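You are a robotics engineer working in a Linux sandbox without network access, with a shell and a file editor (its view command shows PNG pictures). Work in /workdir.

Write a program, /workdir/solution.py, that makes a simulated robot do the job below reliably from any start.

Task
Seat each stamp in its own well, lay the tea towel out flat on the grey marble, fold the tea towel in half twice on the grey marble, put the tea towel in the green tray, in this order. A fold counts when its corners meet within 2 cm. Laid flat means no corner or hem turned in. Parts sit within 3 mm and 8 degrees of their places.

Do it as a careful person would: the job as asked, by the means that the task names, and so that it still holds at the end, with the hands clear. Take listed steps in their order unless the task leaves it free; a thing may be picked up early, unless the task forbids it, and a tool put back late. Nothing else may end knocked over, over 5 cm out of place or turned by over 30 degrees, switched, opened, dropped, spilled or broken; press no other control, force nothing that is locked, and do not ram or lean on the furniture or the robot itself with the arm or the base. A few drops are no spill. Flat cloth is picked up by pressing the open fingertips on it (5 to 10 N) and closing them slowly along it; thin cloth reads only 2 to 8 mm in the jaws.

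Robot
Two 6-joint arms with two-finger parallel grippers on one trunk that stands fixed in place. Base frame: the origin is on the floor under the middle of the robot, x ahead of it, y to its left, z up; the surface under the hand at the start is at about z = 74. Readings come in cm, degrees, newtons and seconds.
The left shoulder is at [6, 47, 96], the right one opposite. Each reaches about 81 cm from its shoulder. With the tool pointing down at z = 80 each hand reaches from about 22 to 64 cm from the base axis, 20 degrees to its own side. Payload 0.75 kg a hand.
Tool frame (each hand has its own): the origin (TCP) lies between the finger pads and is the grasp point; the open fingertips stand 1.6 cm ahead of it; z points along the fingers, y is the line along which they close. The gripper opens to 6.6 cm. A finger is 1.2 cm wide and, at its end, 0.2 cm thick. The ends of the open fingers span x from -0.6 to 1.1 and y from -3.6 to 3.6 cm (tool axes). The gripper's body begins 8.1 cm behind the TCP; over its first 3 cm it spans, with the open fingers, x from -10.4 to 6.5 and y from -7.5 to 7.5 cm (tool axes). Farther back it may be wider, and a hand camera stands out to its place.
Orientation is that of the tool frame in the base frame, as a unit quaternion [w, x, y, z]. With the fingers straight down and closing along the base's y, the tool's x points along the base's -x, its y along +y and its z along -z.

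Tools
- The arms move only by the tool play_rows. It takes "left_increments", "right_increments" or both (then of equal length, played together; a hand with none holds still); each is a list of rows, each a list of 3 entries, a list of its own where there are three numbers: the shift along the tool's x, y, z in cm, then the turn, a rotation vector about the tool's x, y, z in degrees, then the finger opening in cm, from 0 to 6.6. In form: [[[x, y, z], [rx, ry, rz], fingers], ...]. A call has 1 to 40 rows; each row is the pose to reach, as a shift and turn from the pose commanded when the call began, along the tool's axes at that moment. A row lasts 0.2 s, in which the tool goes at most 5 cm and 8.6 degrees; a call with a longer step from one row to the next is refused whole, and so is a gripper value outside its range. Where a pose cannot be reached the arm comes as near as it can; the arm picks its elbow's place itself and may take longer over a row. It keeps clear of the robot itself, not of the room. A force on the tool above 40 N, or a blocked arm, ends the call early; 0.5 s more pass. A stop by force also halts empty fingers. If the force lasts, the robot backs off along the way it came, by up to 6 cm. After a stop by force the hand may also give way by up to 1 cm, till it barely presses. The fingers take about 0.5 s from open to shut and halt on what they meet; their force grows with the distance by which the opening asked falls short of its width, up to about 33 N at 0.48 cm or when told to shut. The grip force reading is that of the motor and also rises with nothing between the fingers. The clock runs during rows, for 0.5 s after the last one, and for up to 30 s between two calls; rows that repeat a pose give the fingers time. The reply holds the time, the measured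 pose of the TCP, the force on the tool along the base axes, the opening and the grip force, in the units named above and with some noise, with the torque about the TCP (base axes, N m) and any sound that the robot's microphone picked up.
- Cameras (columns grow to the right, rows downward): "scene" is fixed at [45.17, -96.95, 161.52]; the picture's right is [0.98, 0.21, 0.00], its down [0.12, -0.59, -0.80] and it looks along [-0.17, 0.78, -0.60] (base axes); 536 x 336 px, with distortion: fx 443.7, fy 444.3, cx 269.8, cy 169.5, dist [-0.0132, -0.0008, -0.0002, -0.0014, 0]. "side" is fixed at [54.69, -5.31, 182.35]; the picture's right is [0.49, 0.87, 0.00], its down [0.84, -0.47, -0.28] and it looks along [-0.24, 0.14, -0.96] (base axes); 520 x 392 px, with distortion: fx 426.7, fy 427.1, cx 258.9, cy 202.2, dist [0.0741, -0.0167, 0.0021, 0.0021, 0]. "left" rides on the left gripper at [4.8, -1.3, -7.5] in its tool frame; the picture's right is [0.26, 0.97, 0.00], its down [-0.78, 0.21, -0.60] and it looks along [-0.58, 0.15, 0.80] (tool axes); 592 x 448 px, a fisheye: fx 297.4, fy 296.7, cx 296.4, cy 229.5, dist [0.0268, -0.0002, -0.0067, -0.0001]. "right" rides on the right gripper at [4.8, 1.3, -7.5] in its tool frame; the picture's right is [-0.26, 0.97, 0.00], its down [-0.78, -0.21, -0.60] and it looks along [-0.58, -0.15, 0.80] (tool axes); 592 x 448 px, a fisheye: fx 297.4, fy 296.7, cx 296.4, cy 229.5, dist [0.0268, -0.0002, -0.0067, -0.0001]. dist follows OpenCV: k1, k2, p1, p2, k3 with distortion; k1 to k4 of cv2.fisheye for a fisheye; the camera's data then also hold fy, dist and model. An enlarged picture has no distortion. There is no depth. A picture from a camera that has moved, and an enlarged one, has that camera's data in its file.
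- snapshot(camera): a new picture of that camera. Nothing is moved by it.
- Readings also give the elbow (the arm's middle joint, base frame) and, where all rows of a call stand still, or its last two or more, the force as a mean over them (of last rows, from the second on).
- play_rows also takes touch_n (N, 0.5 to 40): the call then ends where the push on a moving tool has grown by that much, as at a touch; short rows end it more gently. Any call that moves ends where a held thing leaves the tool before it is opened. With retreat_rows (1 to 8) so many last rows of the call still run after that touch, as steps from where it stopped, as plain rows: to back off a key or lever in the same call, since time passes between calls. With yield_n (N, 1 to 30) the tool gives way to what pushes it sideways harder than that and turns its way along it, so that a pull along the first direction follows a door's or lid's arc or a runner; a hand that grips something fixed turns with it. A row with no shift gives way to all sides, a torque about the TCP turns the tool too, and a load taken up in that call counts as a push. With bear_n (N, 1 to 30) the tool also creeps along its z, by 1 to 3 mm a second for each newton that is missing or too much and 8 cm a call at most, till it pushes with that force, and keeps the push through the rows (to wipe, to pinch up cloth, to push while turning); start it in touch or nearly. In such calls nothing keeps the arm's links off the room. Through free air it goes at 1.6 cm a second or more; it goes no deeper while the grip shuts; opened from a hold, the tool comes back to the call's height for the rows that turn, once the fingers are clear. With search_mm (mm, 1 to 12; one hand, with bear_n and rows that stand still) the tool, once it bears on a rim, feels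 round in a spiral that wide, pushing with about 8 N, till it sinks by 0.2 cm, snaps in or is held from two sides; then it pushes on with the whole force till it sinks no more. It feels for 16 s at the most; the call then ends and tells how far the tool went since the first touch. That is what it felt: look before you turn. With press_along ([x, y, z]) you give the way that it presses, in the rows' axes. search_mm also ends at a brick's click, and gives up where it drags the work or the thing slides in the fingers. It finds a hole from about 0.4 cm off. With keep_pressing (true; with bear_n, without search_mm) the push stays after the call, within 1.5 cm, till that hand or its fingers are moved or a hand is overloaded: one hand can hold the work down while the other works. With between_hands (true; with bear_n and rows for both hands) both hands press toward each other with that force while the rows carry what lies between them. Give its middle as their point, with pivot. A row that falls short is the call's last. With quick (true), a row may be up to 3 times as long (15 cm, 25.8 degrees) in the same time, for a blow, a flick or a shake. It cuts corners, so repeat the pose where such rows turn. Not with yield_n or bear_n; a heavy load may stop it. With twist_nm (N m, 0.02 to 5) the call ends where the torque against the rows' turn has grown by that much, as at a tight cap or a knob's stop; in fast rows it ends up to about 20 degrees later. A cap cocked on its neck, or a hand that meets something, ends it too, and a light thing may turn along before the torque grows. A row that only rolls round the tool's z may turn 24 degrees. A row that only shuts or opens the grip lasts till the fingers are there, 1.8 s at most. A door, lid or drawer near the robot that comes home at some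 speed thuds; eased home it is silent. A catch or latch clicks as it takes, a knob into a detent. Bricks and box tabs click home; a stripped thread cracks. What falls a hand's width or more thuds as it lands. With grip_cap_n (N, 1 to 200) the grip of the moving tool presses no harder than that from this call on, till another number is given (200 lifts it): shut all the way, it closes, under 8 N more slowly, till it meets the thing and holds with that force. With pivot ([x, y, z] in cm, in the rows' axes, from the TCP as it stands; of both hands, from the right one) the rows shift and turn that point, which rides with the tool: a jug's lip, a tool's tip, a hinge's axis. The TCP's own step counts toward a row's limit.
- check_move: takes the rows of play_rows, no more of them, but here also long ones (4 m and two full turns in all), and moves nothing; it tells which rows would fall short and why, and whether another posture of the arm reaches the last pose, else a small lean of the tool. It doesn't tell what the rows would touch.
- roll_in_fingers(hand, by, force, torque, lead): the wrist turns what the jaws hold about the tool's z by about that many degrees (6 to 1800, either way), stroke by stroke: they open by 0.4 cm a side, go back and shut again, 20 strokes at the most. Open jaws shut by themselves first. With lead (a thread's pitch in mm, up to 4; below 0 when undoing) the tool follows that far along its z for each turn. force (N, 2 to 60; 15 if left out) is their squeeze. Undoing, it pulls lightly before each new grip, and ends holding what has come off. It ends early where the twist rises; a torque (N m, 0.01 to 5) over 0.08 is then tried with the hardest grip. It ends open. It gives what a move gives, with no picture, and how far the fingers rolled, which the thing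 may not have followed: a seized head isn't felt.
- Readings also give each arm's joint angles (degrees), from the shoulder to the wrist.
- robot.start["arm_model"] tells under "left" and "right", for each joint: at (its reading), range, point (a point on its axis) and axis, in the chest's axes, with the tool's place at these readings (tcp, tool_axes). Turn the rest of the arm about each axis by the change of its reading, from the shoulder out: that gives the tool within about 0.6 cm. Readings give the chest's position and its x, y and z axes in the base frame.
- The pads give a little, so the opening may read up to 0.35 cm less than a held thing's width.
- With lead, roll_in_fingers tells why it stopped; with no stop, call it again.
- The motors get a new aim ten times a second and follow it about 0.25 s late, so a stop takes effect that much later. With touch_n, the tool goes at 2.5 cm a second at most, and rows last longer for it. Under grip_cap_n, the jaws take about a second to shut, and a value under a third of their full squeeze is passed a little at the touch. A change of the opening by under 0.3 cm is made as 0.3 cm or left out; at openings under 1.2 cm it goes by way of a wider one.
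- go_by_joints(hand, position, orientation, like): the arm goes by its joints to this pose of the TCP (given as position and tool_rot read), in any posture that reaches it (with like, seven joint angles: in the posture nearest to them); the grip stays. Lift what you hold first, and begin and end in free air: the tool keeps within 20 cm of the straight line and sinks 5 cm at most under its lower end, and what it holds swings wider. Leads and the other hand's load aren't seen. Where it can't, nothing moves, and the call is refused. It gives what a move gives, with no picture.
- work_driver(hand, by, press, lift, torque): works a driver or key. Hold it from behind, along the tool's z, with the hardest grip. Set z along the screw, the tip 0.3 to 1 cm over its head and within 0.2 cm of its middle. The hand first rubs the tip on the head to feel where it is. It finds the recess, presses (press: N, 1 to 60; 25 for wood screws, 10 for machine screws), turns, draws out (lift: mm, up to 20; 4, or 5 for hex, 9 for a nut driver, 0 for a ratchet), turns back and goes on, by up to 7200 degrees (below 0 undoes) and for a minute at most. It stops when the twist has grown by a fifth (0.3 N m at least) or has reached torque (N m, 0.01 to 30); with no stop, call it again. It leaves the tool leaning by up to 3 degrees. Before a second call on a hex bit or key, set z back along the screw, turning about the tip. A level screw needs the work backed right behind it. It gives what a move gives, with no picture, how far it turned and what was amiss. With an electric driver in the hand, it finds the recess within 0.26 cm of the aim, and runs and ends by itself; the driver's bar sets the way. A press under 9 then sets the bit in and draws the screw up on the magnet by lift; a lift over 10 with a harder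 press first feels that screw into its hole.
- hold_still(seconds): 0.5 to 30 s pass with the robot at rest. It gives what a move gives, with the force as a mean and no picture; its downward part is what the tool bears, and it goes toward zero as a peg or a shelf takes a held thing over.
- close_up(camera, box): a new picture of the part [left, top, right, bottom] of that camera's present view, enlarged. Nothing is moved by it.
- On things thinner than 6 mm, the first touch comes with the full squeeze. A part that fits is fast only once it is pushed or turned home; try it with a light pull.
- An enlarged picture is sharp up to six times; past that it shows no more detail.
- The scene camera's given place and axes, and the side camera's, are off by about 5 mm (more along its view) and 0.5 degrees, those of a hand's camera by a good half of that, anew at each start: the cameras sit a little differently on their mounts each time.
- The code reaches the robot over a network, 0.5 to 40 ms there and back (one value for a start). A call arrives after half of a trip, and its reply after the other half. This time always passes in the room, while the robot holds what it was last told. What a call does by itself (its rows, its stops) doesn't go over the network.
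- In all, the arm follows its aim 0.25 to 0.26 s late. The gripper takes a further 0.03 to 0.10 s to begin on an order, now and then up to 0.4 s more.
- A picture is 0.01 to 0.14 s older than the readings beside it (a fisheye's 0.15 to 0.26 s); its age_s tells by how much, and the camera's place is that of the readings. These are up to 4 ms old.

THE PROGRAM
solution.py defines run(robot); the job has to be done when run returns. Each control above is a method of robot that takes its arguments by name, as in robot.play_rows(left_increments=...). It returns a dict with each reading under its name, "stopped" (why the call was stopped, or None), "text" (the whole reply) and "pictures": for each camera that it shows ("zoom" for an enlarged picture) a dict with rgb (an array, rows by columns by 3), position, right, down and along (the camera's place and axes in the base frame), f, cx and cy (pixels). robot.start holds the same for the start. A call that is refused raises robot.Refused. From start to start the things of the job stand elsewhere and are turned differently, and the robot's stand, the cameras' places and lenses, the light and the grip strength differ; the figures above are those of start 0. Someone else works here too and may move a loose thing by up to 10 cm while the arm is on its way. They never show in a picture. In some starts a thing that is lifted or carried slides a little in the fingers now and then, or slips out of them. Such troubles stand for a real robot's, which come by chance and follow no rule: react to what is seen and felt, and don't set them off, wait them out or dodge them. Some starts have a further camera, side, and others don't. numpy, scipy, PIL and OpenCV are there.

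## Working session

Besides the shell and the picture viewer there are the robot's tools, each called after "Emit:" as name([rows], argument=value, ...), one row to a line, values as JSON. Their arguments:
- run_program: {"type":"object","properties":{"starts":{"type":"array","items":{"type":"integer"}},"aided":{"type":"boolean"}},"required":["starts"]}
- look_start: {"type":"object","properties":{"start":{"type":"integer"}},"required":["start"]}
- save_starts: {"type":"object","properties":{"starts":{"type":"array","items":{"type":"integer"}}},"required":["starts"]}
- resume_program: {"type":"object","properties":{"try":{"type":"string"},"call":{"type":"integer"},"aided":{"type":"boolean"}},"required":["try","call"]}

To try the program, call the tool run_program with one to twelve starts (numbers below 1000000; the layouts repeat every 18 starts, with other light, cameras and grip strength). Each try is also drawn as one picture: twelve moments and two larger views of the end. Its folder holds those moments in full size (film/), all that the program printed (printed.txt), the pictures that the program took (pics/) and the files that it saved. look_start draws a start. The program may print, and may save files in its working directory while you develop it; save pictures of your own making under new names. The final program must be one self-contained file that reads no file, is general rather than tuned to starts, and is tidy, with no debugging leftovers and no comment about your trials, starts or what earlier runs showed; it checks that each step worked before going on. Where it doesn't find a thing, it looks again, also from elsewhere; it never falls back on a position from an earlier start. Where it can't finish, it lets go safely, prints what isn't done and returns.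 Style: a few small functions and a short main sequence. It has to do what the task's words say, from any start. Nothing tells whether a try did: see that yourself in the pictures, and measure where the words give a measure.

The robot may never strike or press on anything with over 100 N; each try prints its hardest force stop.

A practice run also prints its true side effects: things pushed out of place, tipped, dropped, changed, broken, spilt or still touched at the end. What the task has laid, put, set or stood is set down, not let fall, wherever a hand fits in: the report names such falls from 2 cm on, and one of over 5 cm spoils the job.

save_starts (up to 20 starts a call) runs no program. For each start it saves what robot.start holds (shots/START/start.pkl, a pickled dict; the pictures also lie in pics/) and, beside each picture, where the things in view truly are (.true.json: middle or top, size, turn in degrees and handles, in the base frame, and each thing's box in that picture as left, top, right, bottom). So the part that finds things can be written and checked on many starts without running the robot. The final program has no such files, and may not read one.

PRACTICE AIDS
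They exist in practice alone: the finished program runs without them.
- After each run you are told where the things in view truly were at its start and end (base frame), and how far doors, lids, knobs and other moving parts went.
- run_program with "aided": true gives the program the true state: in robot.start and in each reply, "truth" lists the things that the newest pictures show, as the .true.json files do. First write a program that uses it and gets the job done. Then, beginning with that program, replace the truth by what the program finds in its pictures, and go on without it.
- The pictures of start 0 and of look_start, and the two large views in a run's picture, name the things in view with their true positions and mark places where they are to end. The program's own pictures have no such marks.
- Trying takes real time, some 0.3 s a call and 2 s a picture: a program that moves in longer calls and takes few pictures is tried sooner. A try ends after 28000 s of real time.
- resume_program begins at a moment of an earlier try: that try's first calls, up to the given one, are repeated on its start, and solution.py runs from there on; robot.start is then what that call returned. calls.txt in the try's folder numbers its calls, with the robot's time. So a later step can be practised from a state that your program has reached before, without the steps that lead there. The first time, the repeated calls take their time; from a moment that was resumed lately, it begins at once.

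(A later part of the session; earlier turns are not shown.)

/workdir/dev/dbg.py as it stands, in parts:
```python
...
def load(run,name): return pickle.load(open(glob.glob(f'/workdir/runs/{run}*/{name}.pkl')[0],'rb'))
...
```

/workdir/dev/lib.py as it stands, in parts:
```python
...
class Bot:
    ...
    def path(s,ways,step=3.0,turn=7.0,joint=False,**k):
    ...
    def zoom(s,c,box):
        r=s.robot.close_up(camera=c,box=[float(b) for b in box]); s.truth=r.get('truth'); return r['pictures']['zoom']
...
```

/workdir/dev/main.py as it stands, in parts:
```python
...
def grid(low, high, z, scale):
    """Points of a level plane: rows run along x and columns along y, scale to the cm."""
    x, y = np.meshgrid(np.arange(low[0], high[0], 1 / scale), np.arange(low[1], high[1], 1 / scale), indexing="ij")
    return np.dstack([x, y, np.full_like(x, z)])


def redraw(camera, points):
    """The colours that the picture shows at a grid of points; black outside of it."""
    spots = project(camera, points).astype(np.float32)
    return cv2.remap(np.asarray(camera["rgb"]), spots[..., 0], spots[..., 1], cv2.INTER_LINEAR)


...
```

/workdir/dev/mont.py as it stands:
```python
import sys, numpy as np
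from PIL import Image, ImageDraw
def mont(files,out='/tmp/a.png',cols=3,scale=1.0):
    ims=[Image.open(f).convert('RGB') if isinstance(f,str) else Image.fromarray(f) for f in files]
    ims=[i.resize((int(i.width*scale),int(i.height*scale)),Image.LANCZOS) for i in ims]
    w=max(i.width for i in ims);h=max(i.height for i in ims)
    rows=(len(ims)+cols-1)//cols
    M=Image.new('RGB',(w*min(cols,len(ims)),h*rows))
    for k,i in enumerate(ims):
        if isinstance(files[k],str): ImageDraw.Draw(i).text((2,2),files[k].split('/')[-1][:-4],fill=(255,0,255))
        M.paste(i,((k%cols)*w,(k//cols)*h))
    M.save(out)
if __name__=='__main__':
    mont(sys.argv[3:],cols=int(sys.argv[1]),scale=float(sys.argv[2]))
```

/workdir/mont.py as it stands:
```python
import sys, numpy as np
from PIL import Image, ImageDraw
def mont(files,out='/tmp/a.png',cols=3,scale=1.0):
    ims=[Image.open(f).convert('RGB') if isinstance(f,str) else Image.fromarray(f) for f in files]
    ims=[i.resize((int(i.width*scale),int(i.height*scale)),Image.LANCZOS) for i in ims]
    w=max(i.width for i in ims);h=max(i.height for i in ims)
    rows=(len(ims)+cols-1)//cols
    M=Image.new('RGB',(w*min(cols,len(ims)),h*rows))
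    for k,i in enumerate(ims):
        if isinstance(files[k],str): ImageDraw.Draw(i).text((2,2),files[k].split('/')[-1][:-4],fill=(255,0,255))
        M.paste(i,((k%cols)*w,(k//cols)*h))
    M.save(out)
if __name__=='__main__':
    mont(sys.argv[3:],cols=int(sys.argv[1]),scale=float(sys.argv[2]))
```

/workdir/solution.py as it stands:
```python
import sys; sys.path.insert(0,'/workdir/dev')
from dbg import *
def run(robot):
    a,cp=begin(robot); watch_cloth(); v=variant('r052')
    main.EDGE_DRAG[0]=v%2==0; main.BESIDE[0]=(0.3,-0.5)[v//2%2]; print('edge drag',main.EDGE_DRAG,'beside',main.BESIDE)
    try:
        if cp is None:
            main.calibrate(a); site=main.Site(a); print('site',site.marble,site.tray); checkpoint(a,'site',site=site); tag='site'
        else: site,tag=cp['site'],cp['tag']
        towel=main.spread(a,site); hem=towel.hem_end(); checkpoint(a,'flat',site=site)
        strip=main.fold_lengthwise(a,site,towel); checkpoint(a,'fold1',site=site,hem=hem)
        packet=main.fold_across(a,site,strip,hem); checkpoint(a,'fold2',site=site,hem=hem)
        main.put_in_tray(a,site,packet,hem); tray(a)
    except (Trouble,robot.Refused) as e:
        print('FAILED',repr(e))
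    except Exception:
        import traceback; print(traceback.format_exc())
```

View /tmp/a.png

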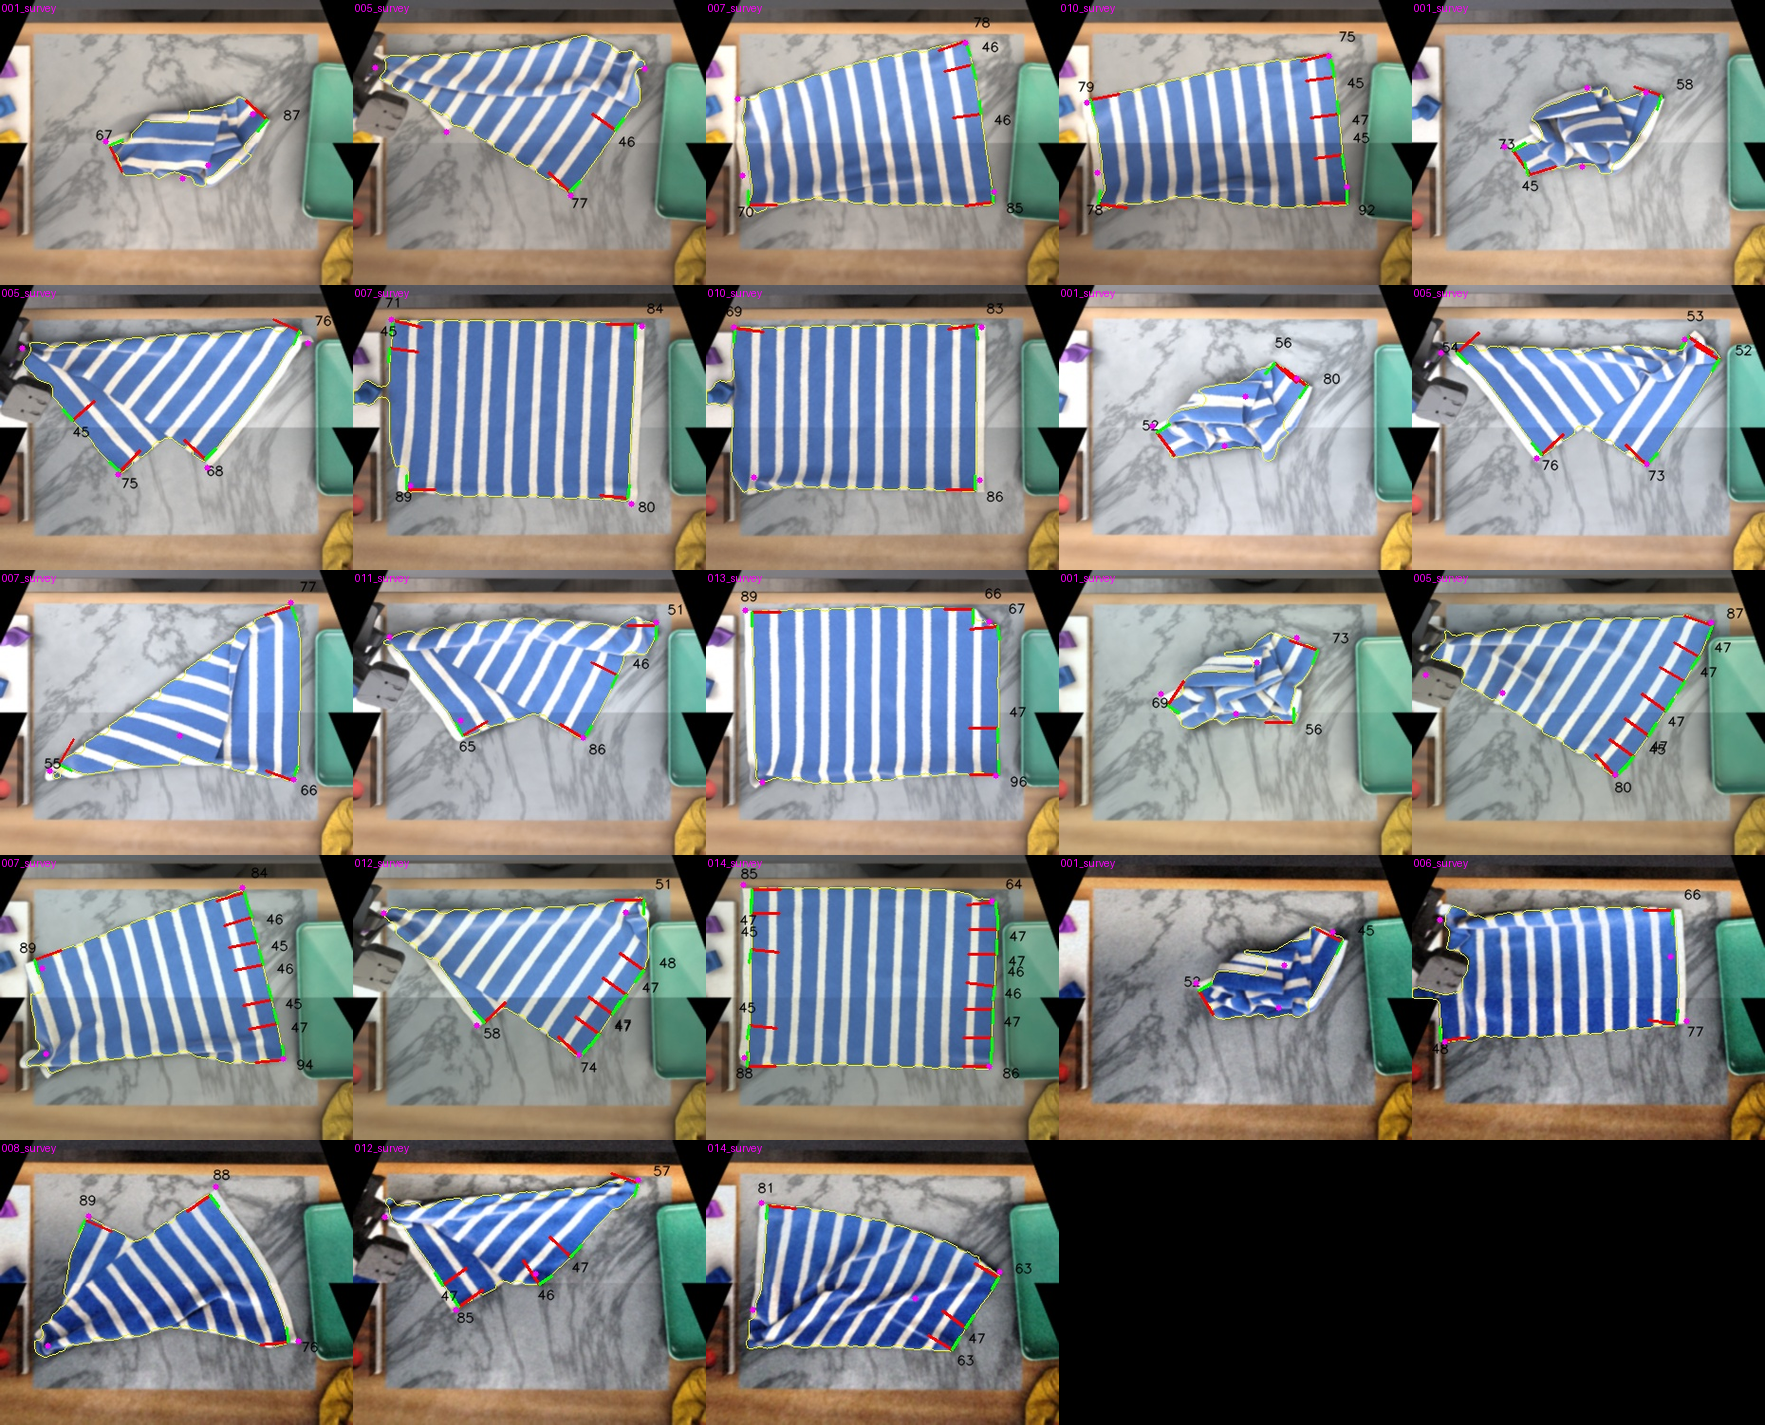

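```bash
cd /workdir; for s in 13 8 4 5 3 9 1 0; do echo $s $(ls runs/052_start$s/dbg/*.jpg | sed 's/.*dbg.//;s/_take_corner.jpg//;s/.jpg//'); done; python3 dev/mont.py 7 1.1 runs/052_start13/dbg/00[234]*.jpg runs/052_start8/dbg/00[234]*.jpg runs/052_start4/dbg/00[234]*.jpg runs/052_start5/dbg/00[2345]*.jpg runs/052_start1/dbg/0{07,08,09,10,11,12,13,14,15,16,17,18}*.jpg; grep -h trail runs/052_start{1,0}/log.txt | cut -c1-200
```

```text
13 001_survey 002 003 004 005_survey 006 007_survey 008 009 010_survey
8 001_survey 002 003 004 005_survey 006 007_survey 008 009 010 011 012_survey 013 014_survey
4 001_survey 002 003 004 005_survey 006 007_survey 008 009 010 011_survey 012 013_survey
5 001_survey 002 003 004 005 006 007_survey 008 009_survey 010_fold_lengthwise 011_fold_lengthwise 012_survey 013_fold_across 014_see_packet
3 001_survey 002 003 004 005_survey 006 007_survey 008 009 010_survey
9 001_survey 002 003 004 005 006_survey 007 008_survey 009 010 011 012_survey 013 014_survey
1 001_survey 002 003 004 005 006 007 008 009 010_survey 011 012 013 014 015 016_survey
0 001_survey 002 003 004 005 006 007_survey 008 009 010 011 012 013 014_survey 015_survey
[155s/359] trail (-135, 32) [[35.0,14.7,74.1],[51.7,18.3,79.1],[53.3,25.2,101.5],[54.2,21.2,74.4]] 0.14 top 106.6
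[174s/426] trail (45, 32) [[41.0,14.3,74.4],[53.5,30.3,79.7],[49.2,22.3,100.9],[45.9,29.1,74.8]] 0.13 top 106.8
[192s/488] trail (-45, 26) [[35.1,11.6,74.4],[54.7,24.4,74.1],[49.1,26.5,95.4],[47.8,23.8,74.2]] 0.16 top 100.6
[211s/562] trail (-135, 22) [[32.1,14.3,74.3],[46.2,13.7,74.1],[52.5,25.6,91.0],[45.4,20.7,74.1]] 0.21 top 96.7
[269s/785] trail (-135, 32) [[52.9,25.3,102.9],[39.3,22.6,74.1],[39.4,16.7,74.5],[50.5,22.9,80.8]] 0.16 top 107.1
[288s/858] trail (45, 32) [[48.6,21.2,102.9],[47.2,17.8,74.2],[35.9,15.3,74.1],[50.8,20.4,81.3]] 0.13 top 107.2
[305s/920] trail (-45, 26) [[48.2,25.4,97.0],[38.3,16.5,74.5],[34.4,17.4,74.4],[47.1,19.2,76.6]] 0.17 top 101.1
[324s/993] trail (-135, 22) [[52.5,25.7,92.9],[36.0,20.7,74.1],[35.6,15.1,74.1],[47.1,19.3,74.1]] 0.21 top 97.2
[101s/244] trail (-135, 32) [[36.9,9.7,74.2],[47.4,7.9,84.9],[52.2,11.5,103.8],[44.3,7.1,74.1]] 0.12 top 107.5
[120s/316] trail (45, 32) [[46.0,6.0,74.1],[53.9,21.3,86.1],[50.0,14.4,103.3],[54.3,14.2,74.2]] 0.11 top 107.6
[137s/397] trail (-45, 26) [[40.1,2.2,74.1],[57.1,15.2,79.7],[50.8,15.8,97.4],[48.6,7.2,74.1]] 0.14 top 101.8
[155s/485] trail (-135, 22) [[25.8,3.1,74.1],[49.0,8.5,75.8],[49.6,15.9,90.4],[28.9,11.8,75.0]] 0.17 top 97.5
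[229s/801] trail (-135, 32) [[54.7,14.3,95.8],[40.8,11.9,77.5],[36.6,7.4,79.4],[51.0,16.2,107.1]] 0.14 top 107.3
[248s/886] trail (45, 32) [[47.8,11.8,95.0],[46.9,11.1,75.0],[48.3,19.7,75.6],[48.6,11.7,107.1]] 0.12 top 107.1
[266s/958] trail (-45, 26) [[49.6,16.8,89.0],[42.9,3.9,75.3],[51.6,7.9,75.8],[47.6,14.5,100.7]] 0.13 top 101.1
[284s/1043] trail (-135, 22) [[54.1,15.1,85.4],[38.8,9.5,76.6],[31.2,8.4,74.1],[50.5,16.1,97.0]] 0.18 top 97.4Traceback (most recent call last):
  File "/workdir/dev/mont.py", line 14, in <module>
    mont(sys.argv[3:],cols=int(sys.argv[1]),scale=float(sys.argv[2]))
    ~~~~^^^^^^^^^^^^^^^^^^^^^^^^^^^^^^^^^^^^^^^^^^^^^^^^^^^^^^^^^^^^^
  File "/workdir/dev/mont.py", line 4, in mont
    ims=[Image.open(f).convert('RGB') if isinstance(f,str) else Image.fromarray(f) for f in files]
         ~~~~~~~~~~^^^
    fp = builtins.open(filename, "rb")
FileNotFoundError: [Errno 2] No such file or directory: 'runs/052_start1/dbg/017*.jpg'
```

View /tmp/a.png

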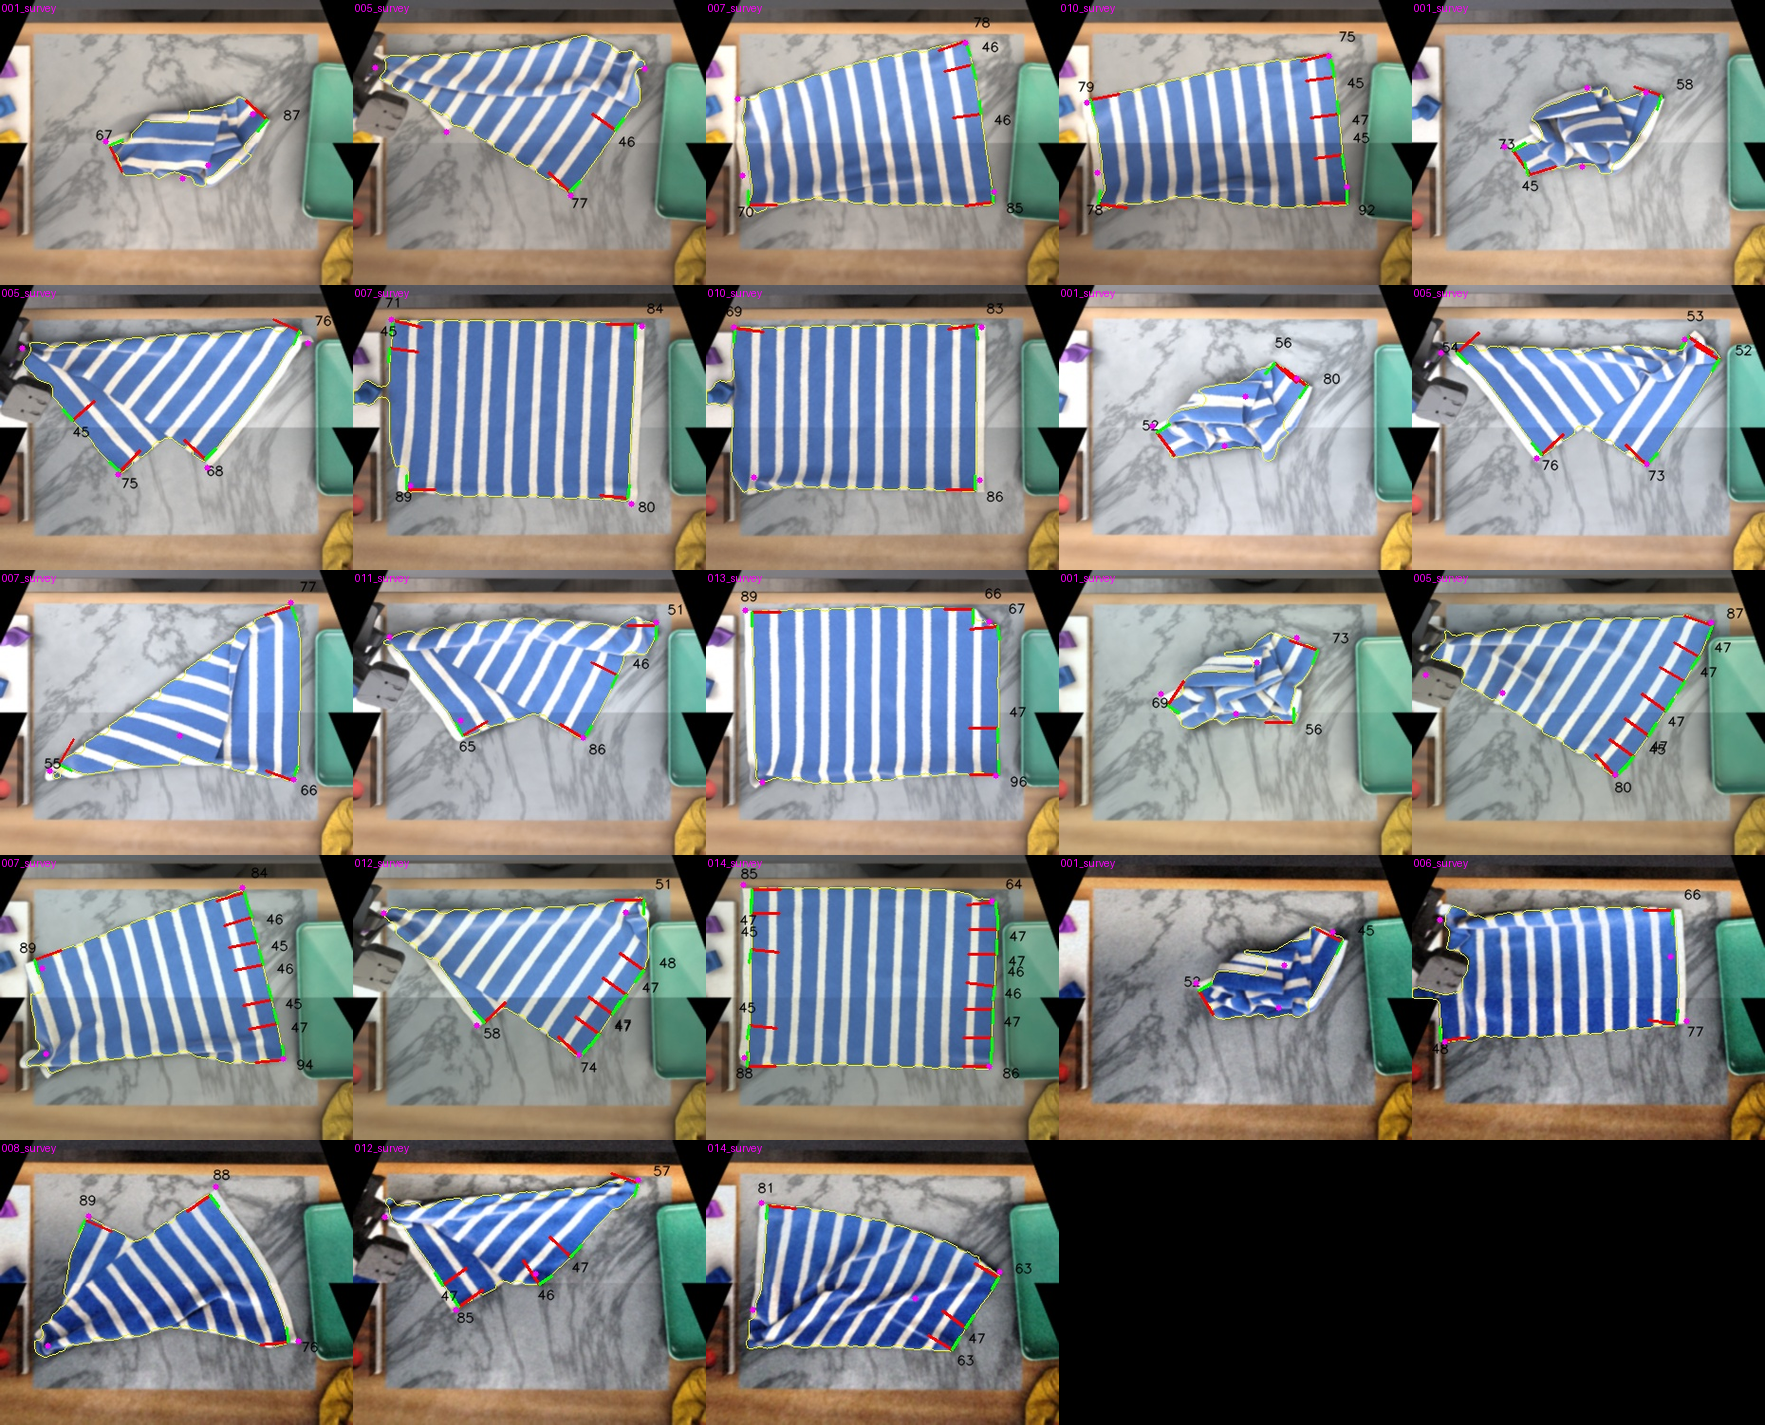

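```bash
cd /workdir; python3 dev/mont.py 7 0.95 runs/052_start13/dbg/00[234]*.jpg runs/052_start8/dbg/00[234]*.jpg runs/052_start4/dbg/00[234]*.jpg runs/052_start5/dbg/00[2345]*.jpg runs/052_start1/dbg/0{06,07,08,09,12,13,14,15}*.jpg && echo ok
```

```text
ok
```

View /tmp/a.png

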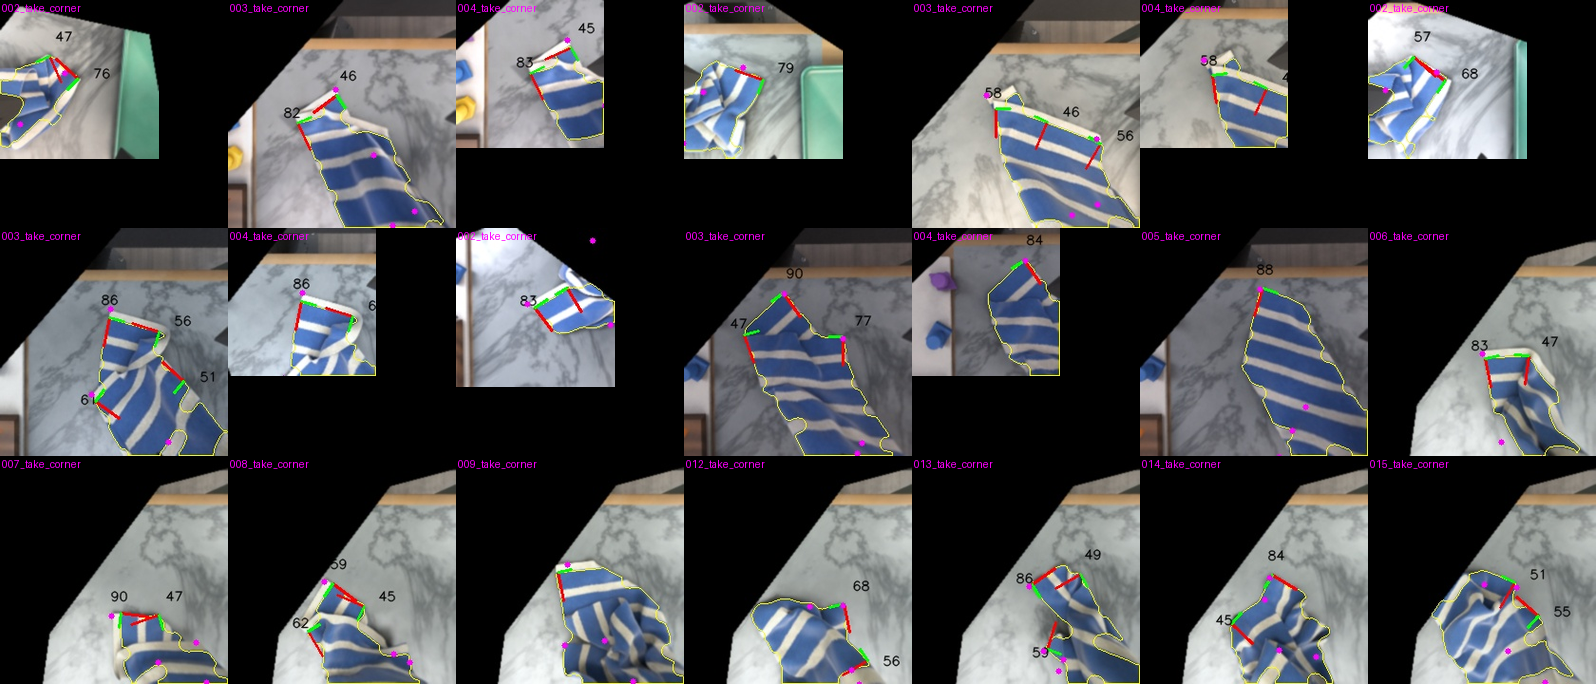

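```bash
cd /workdir
cat > dev/zoom.py <<'E'
"""python3 dev/zoom.py half pkl... : true corners enlarged"""
import sys; sys.path.insert(0,'/workdir/dev')
from dbg import *
from mont import mont
half=float(sys.argv[1]); ims=[]
for f in sys.argv[2:]:
    d=pickle.load(open(f,'rb')); C=np.array(d['towel']['own_corners']); pics=d['pic']; print(f,C.tolist())
    for c in C:
        pic=pics[-1] if c[0]>41 else pics[0]
        ims.append(redraw(pic,grid(c[:2]-half,c[:2]+half,74.1,120/half))[:240,:240])
mont(ims,cols=8)
E
python3 dev/zoom.py 6 runs/052_start4/dbg/013.pkl runs/052_start8/dbg/014.pkl runs/052_start5/dbg/009.pkl runs/052_start3/dbg/007.pkl runs/052_start3/dbg/010.pkl runs/052_start13/dbg/007.pkl; grep -A12 CHECKPOINT.flat runs/052_start5/log.txt | cut -c1-250
```

```text
runs/052_start4/dbg/013.pkl [[23.4, -8.9, 74.5], [25.4, 33.9, 76.9], [52.4, 35.0, 74.1], [53.6, -6.0, 75.8]]
runs/052_start8/dbg/014.pkl [[21.8, -19.1, 74.8], [24.5, 24.5, 76.5], [53.6, 24.1, 74.1], [52.0, -19.0, 75.3]]
runs/052_start5/dbg/009.pkl [[21.7, 36.5, 74.1], [21.5, -7.5, 74.2], [52.0, -8.1, 74.1], [52.5, 35.6, 74.7]]
runs/052_start3/dbg/007.pkl [[23.1, 35.5, 74.1], [21.9, -8.5, 74.1], [51.1, -5.1, 74.1], [54.3, 33.8, 74.2]]
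runs/052_start3/dbg/010.pkl [[23.2, 33.3, 74.1], [23.3, -10.2, 74.4], [49.5, -6.8, 74.1], [50.0, 32.9, 74.1]]
runs/052_start13/dbg/007.pkl [[46.5, -9.5, 74.2], [49.4, 34.7, 74.1], [23.2, 29.8, 74.8], [33.1, -10.2, 74.1]]
CHECKPOINT flat call 145 time 238.0
[257s/734] pinch right spot [36.5 -6.3] miss [0.1 0.1 0.2] lean 0 w 3.2 gap 0.24 nearest c1 11.6
[278s/815] pinch left spot [36.5 33. ] miss [0.3 0.1 0. ] lean 0 w 3.2 gap 0.32 nearest c0 13.7
[280s/820] lift left right True [0.3, 0.24] [[23.7,36.1,74.1],[24.7,-8.2,74.2],[50.8,-8.8,74.1],[50.9,35.6,74.4]] 0.88 top 78.3
[289s/876] lay [[31.6,35.9,74.3],[32.5,-8.3,74.4],[31.2,-8.6,75.3],[31.5,36.0,74.1]] 0.48 top 77.0
[293s/885] let_go left right [[31.6,35.9,74.3],[32.3,-8.2,74.4],[31.0,-8.5,75.3],[31.5,36.0,74.1]] 0.49 top 76.1
[302s/900] survey sides [42.34 14.51 43.02 15.33] misfit 12.07 1.04 hem 1 [[31.6,35.9,74.3],[32.3,-8.2,74.4],[31.0,-8.5,75.3],[31.5,36.0,74.1]] 0.49 top 76.1
CHECKPOINT fold1 call 180 time 303.9
[319s/937] pinch left spot [37.4 13.1] miss [0.4 0.  0.1] lean 1 w 6.0 gap 0.95 nearest c1 20.3
[320s/943] lift left True [0.78] [[31.1,33.4,74.3],[32.1,-6.1,74.4],[30.8,-6.3,75.3],[31.0,33.6,74.1]] 0.45 top 78.7
[333s/1002] lay [[30.0,17.6,75.6],[31.2,15.0,74.2],[33.1,1.6,74.1],[37.0,21.3,74.5]] 0.19 top 78.1
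[341s/1033] let_go left [[30.0,17.7,75.3],[31.0,14.9,74.2],[33.1,1.6,74.1],[37.0,21.3,74.5]] 0.2 top 78.1
[345s/1040] see_packet sides [23.18 15.19 14.59 15.31] misfit 4.77 [[30.0,17.7,75.3],[31.0,14.9,74.2],[33.1,1.6,74.1],[37.0,21.3,74.5]] 0.2 top 78.1 MAX 20.1 flat 20.1
```

View /tmp/a.png

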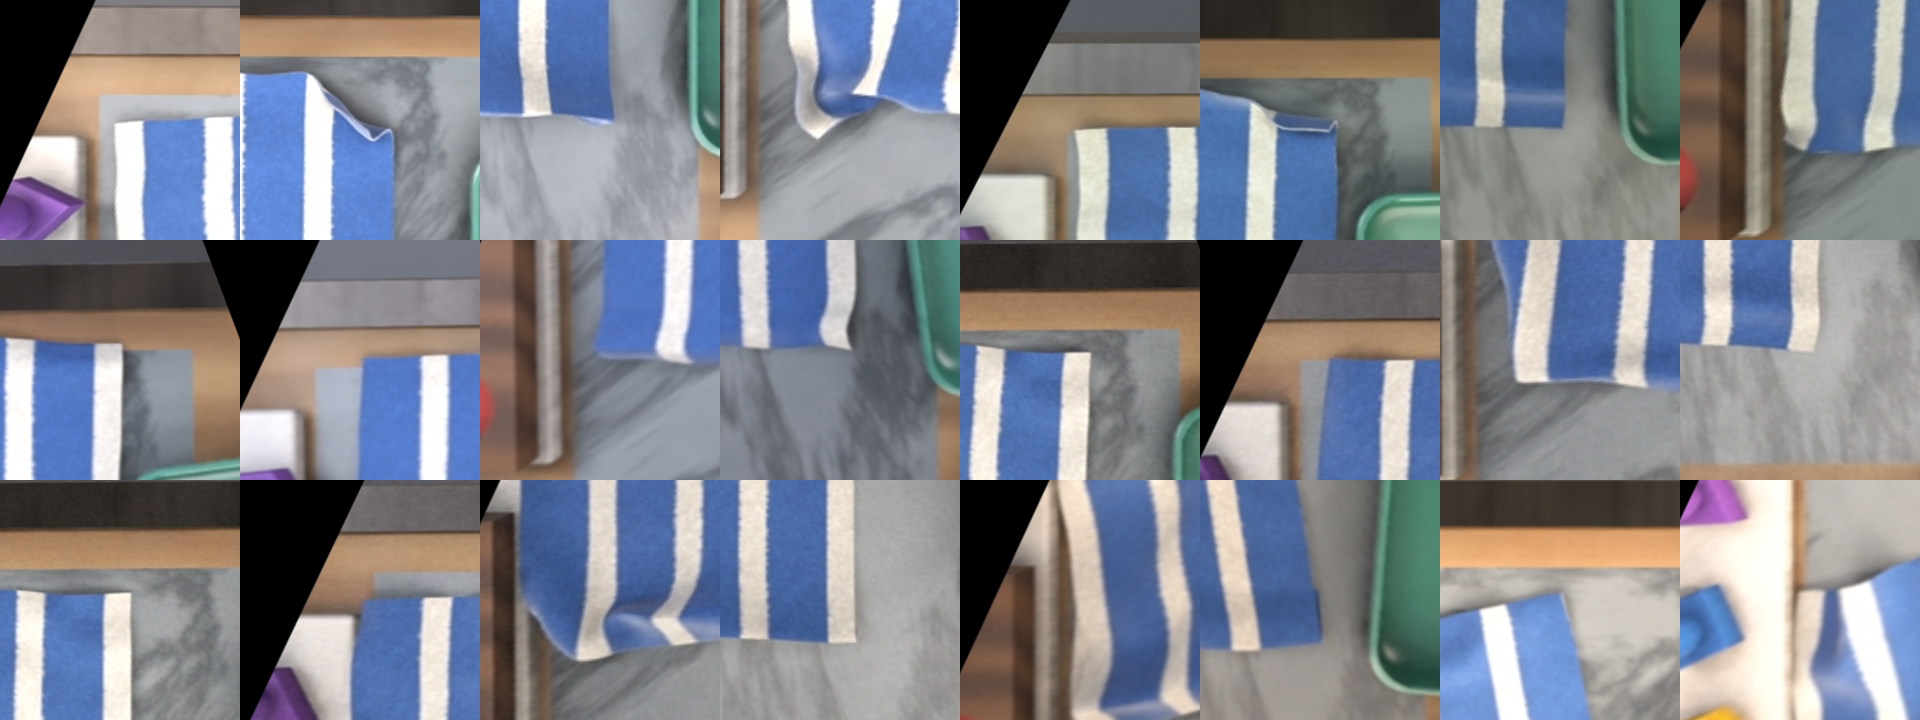

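```bash
cd /workdir; ls runs/052_start5/film; python3 dev/mont.py 3 1.0 runs/052_start5/dbg/01[234]*.jpg runs/052_start5/film/1[01]*.png && echo ok; cat runs/047*/solution.py | head -60
```

```text
00_0s.png
01_19s.png
02_43s.png
03_61s.png
04_84s.png
05_108s.png
06_132s.png
07_166s.png
08_200s.png
09_238s.png
10_305s.png
11_345s.png
ok
import sys; sys.path.insert(0,'/workdir/dev')
from dbg import *
def run(robot):
    a,cp=begin(robot); yc=cp['yc']; h='left'
    if cp['tag']=='hang2':
        y=yc+3
        a.follow({h:[P(h,vec(24,y,101),-90),P(h,vec(16,y,100),-90),P(h,vec(16,y,93),-90),P(h,vec(22,y,90),-90)]},step=1.8)
        a.follow({h:[P(h,vec(36,y,80),-90),P(h,vec(48,y,77.4),-90)]},step=1.5); towel(a); meet(a)
        a.follow({h:[(None,None,2.5),(None,None,2.5),(None,None,2.5),(a.goal(h)[0]+[1,0,6],None,None)]},step=1); towel(a); meet(a)
        a.follow({h:[P(h,vec(38,y,95),0,OPEN)]}); shot(a,'fold2',a.look(h,around(vec(37,y,74),14,1))); checkpoint(a,'fold2',yc=yc)
    if cp['tag'] in('hang2','fold2'):
        for z in (75.3,74.9):
            c=corners(a).mean(0); x=c[0]+4.5
            a.follow({h:[TP(h,vec(x,c[1]+11,78),-90,5),TP(h,vec(x,c[1]+11,z),-90),TP(h,vec(x,c[1]-2,z),-90),TP(h,vec(x,c[1]-2,78),-90)]},step=0.9); towel(a,z); meet(a)
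        a.follow({h:[P(h,vec(38,18,95),0,OPEN)]}); shot(a,'ironed',a.look(h,around(vec(37,18,74),14,1)))
        return
    for side,lean,d,o in ((3.5,8,1.7,1.0),(8,16,1.7,1.0),(3.5,25,1.7,0.6)):
        c=corners(a)[:,:2]; src=c[3]; dst=(c[1]+c[2])/2; l=unit(src-dst); w=vec(l[1],-l[0])
        spot=src-side*w-(d-o)/2*l; turn=tool(bearing(w),lean,bearing(-l)); a.follow({h:[(at(spot,84),turn,d+o)]})
        point=at(spot,75.3)-turn.apply(TIPS); down=turn.inv().apply([0,0,-1]).tolist()
        a.move(h,point,step=1.5); a.fingers(h,*[d+o]*5,bear_n=6,press_along=down); show(a,'pressed',h)
        a.fingers(h,(d+o)/2,0,0,bear_n=6,press_along=down)
        a.shift(h,at(-2*l,3)); a.recover_aim(h); show(a,f'lean {lean}',h); towel(a)
        shot(a,f'grip{lean}',a.look(h,around(a.pose(h)[0]-[0,0,3],4,4)))
        a.follow({h:[TP(h,at(spot-l,75.2),bearing(w)),(None,None,2),(None,None,2),TP(h,at(spot+l,79),bearing(w))]},step=1); towel(a)
```

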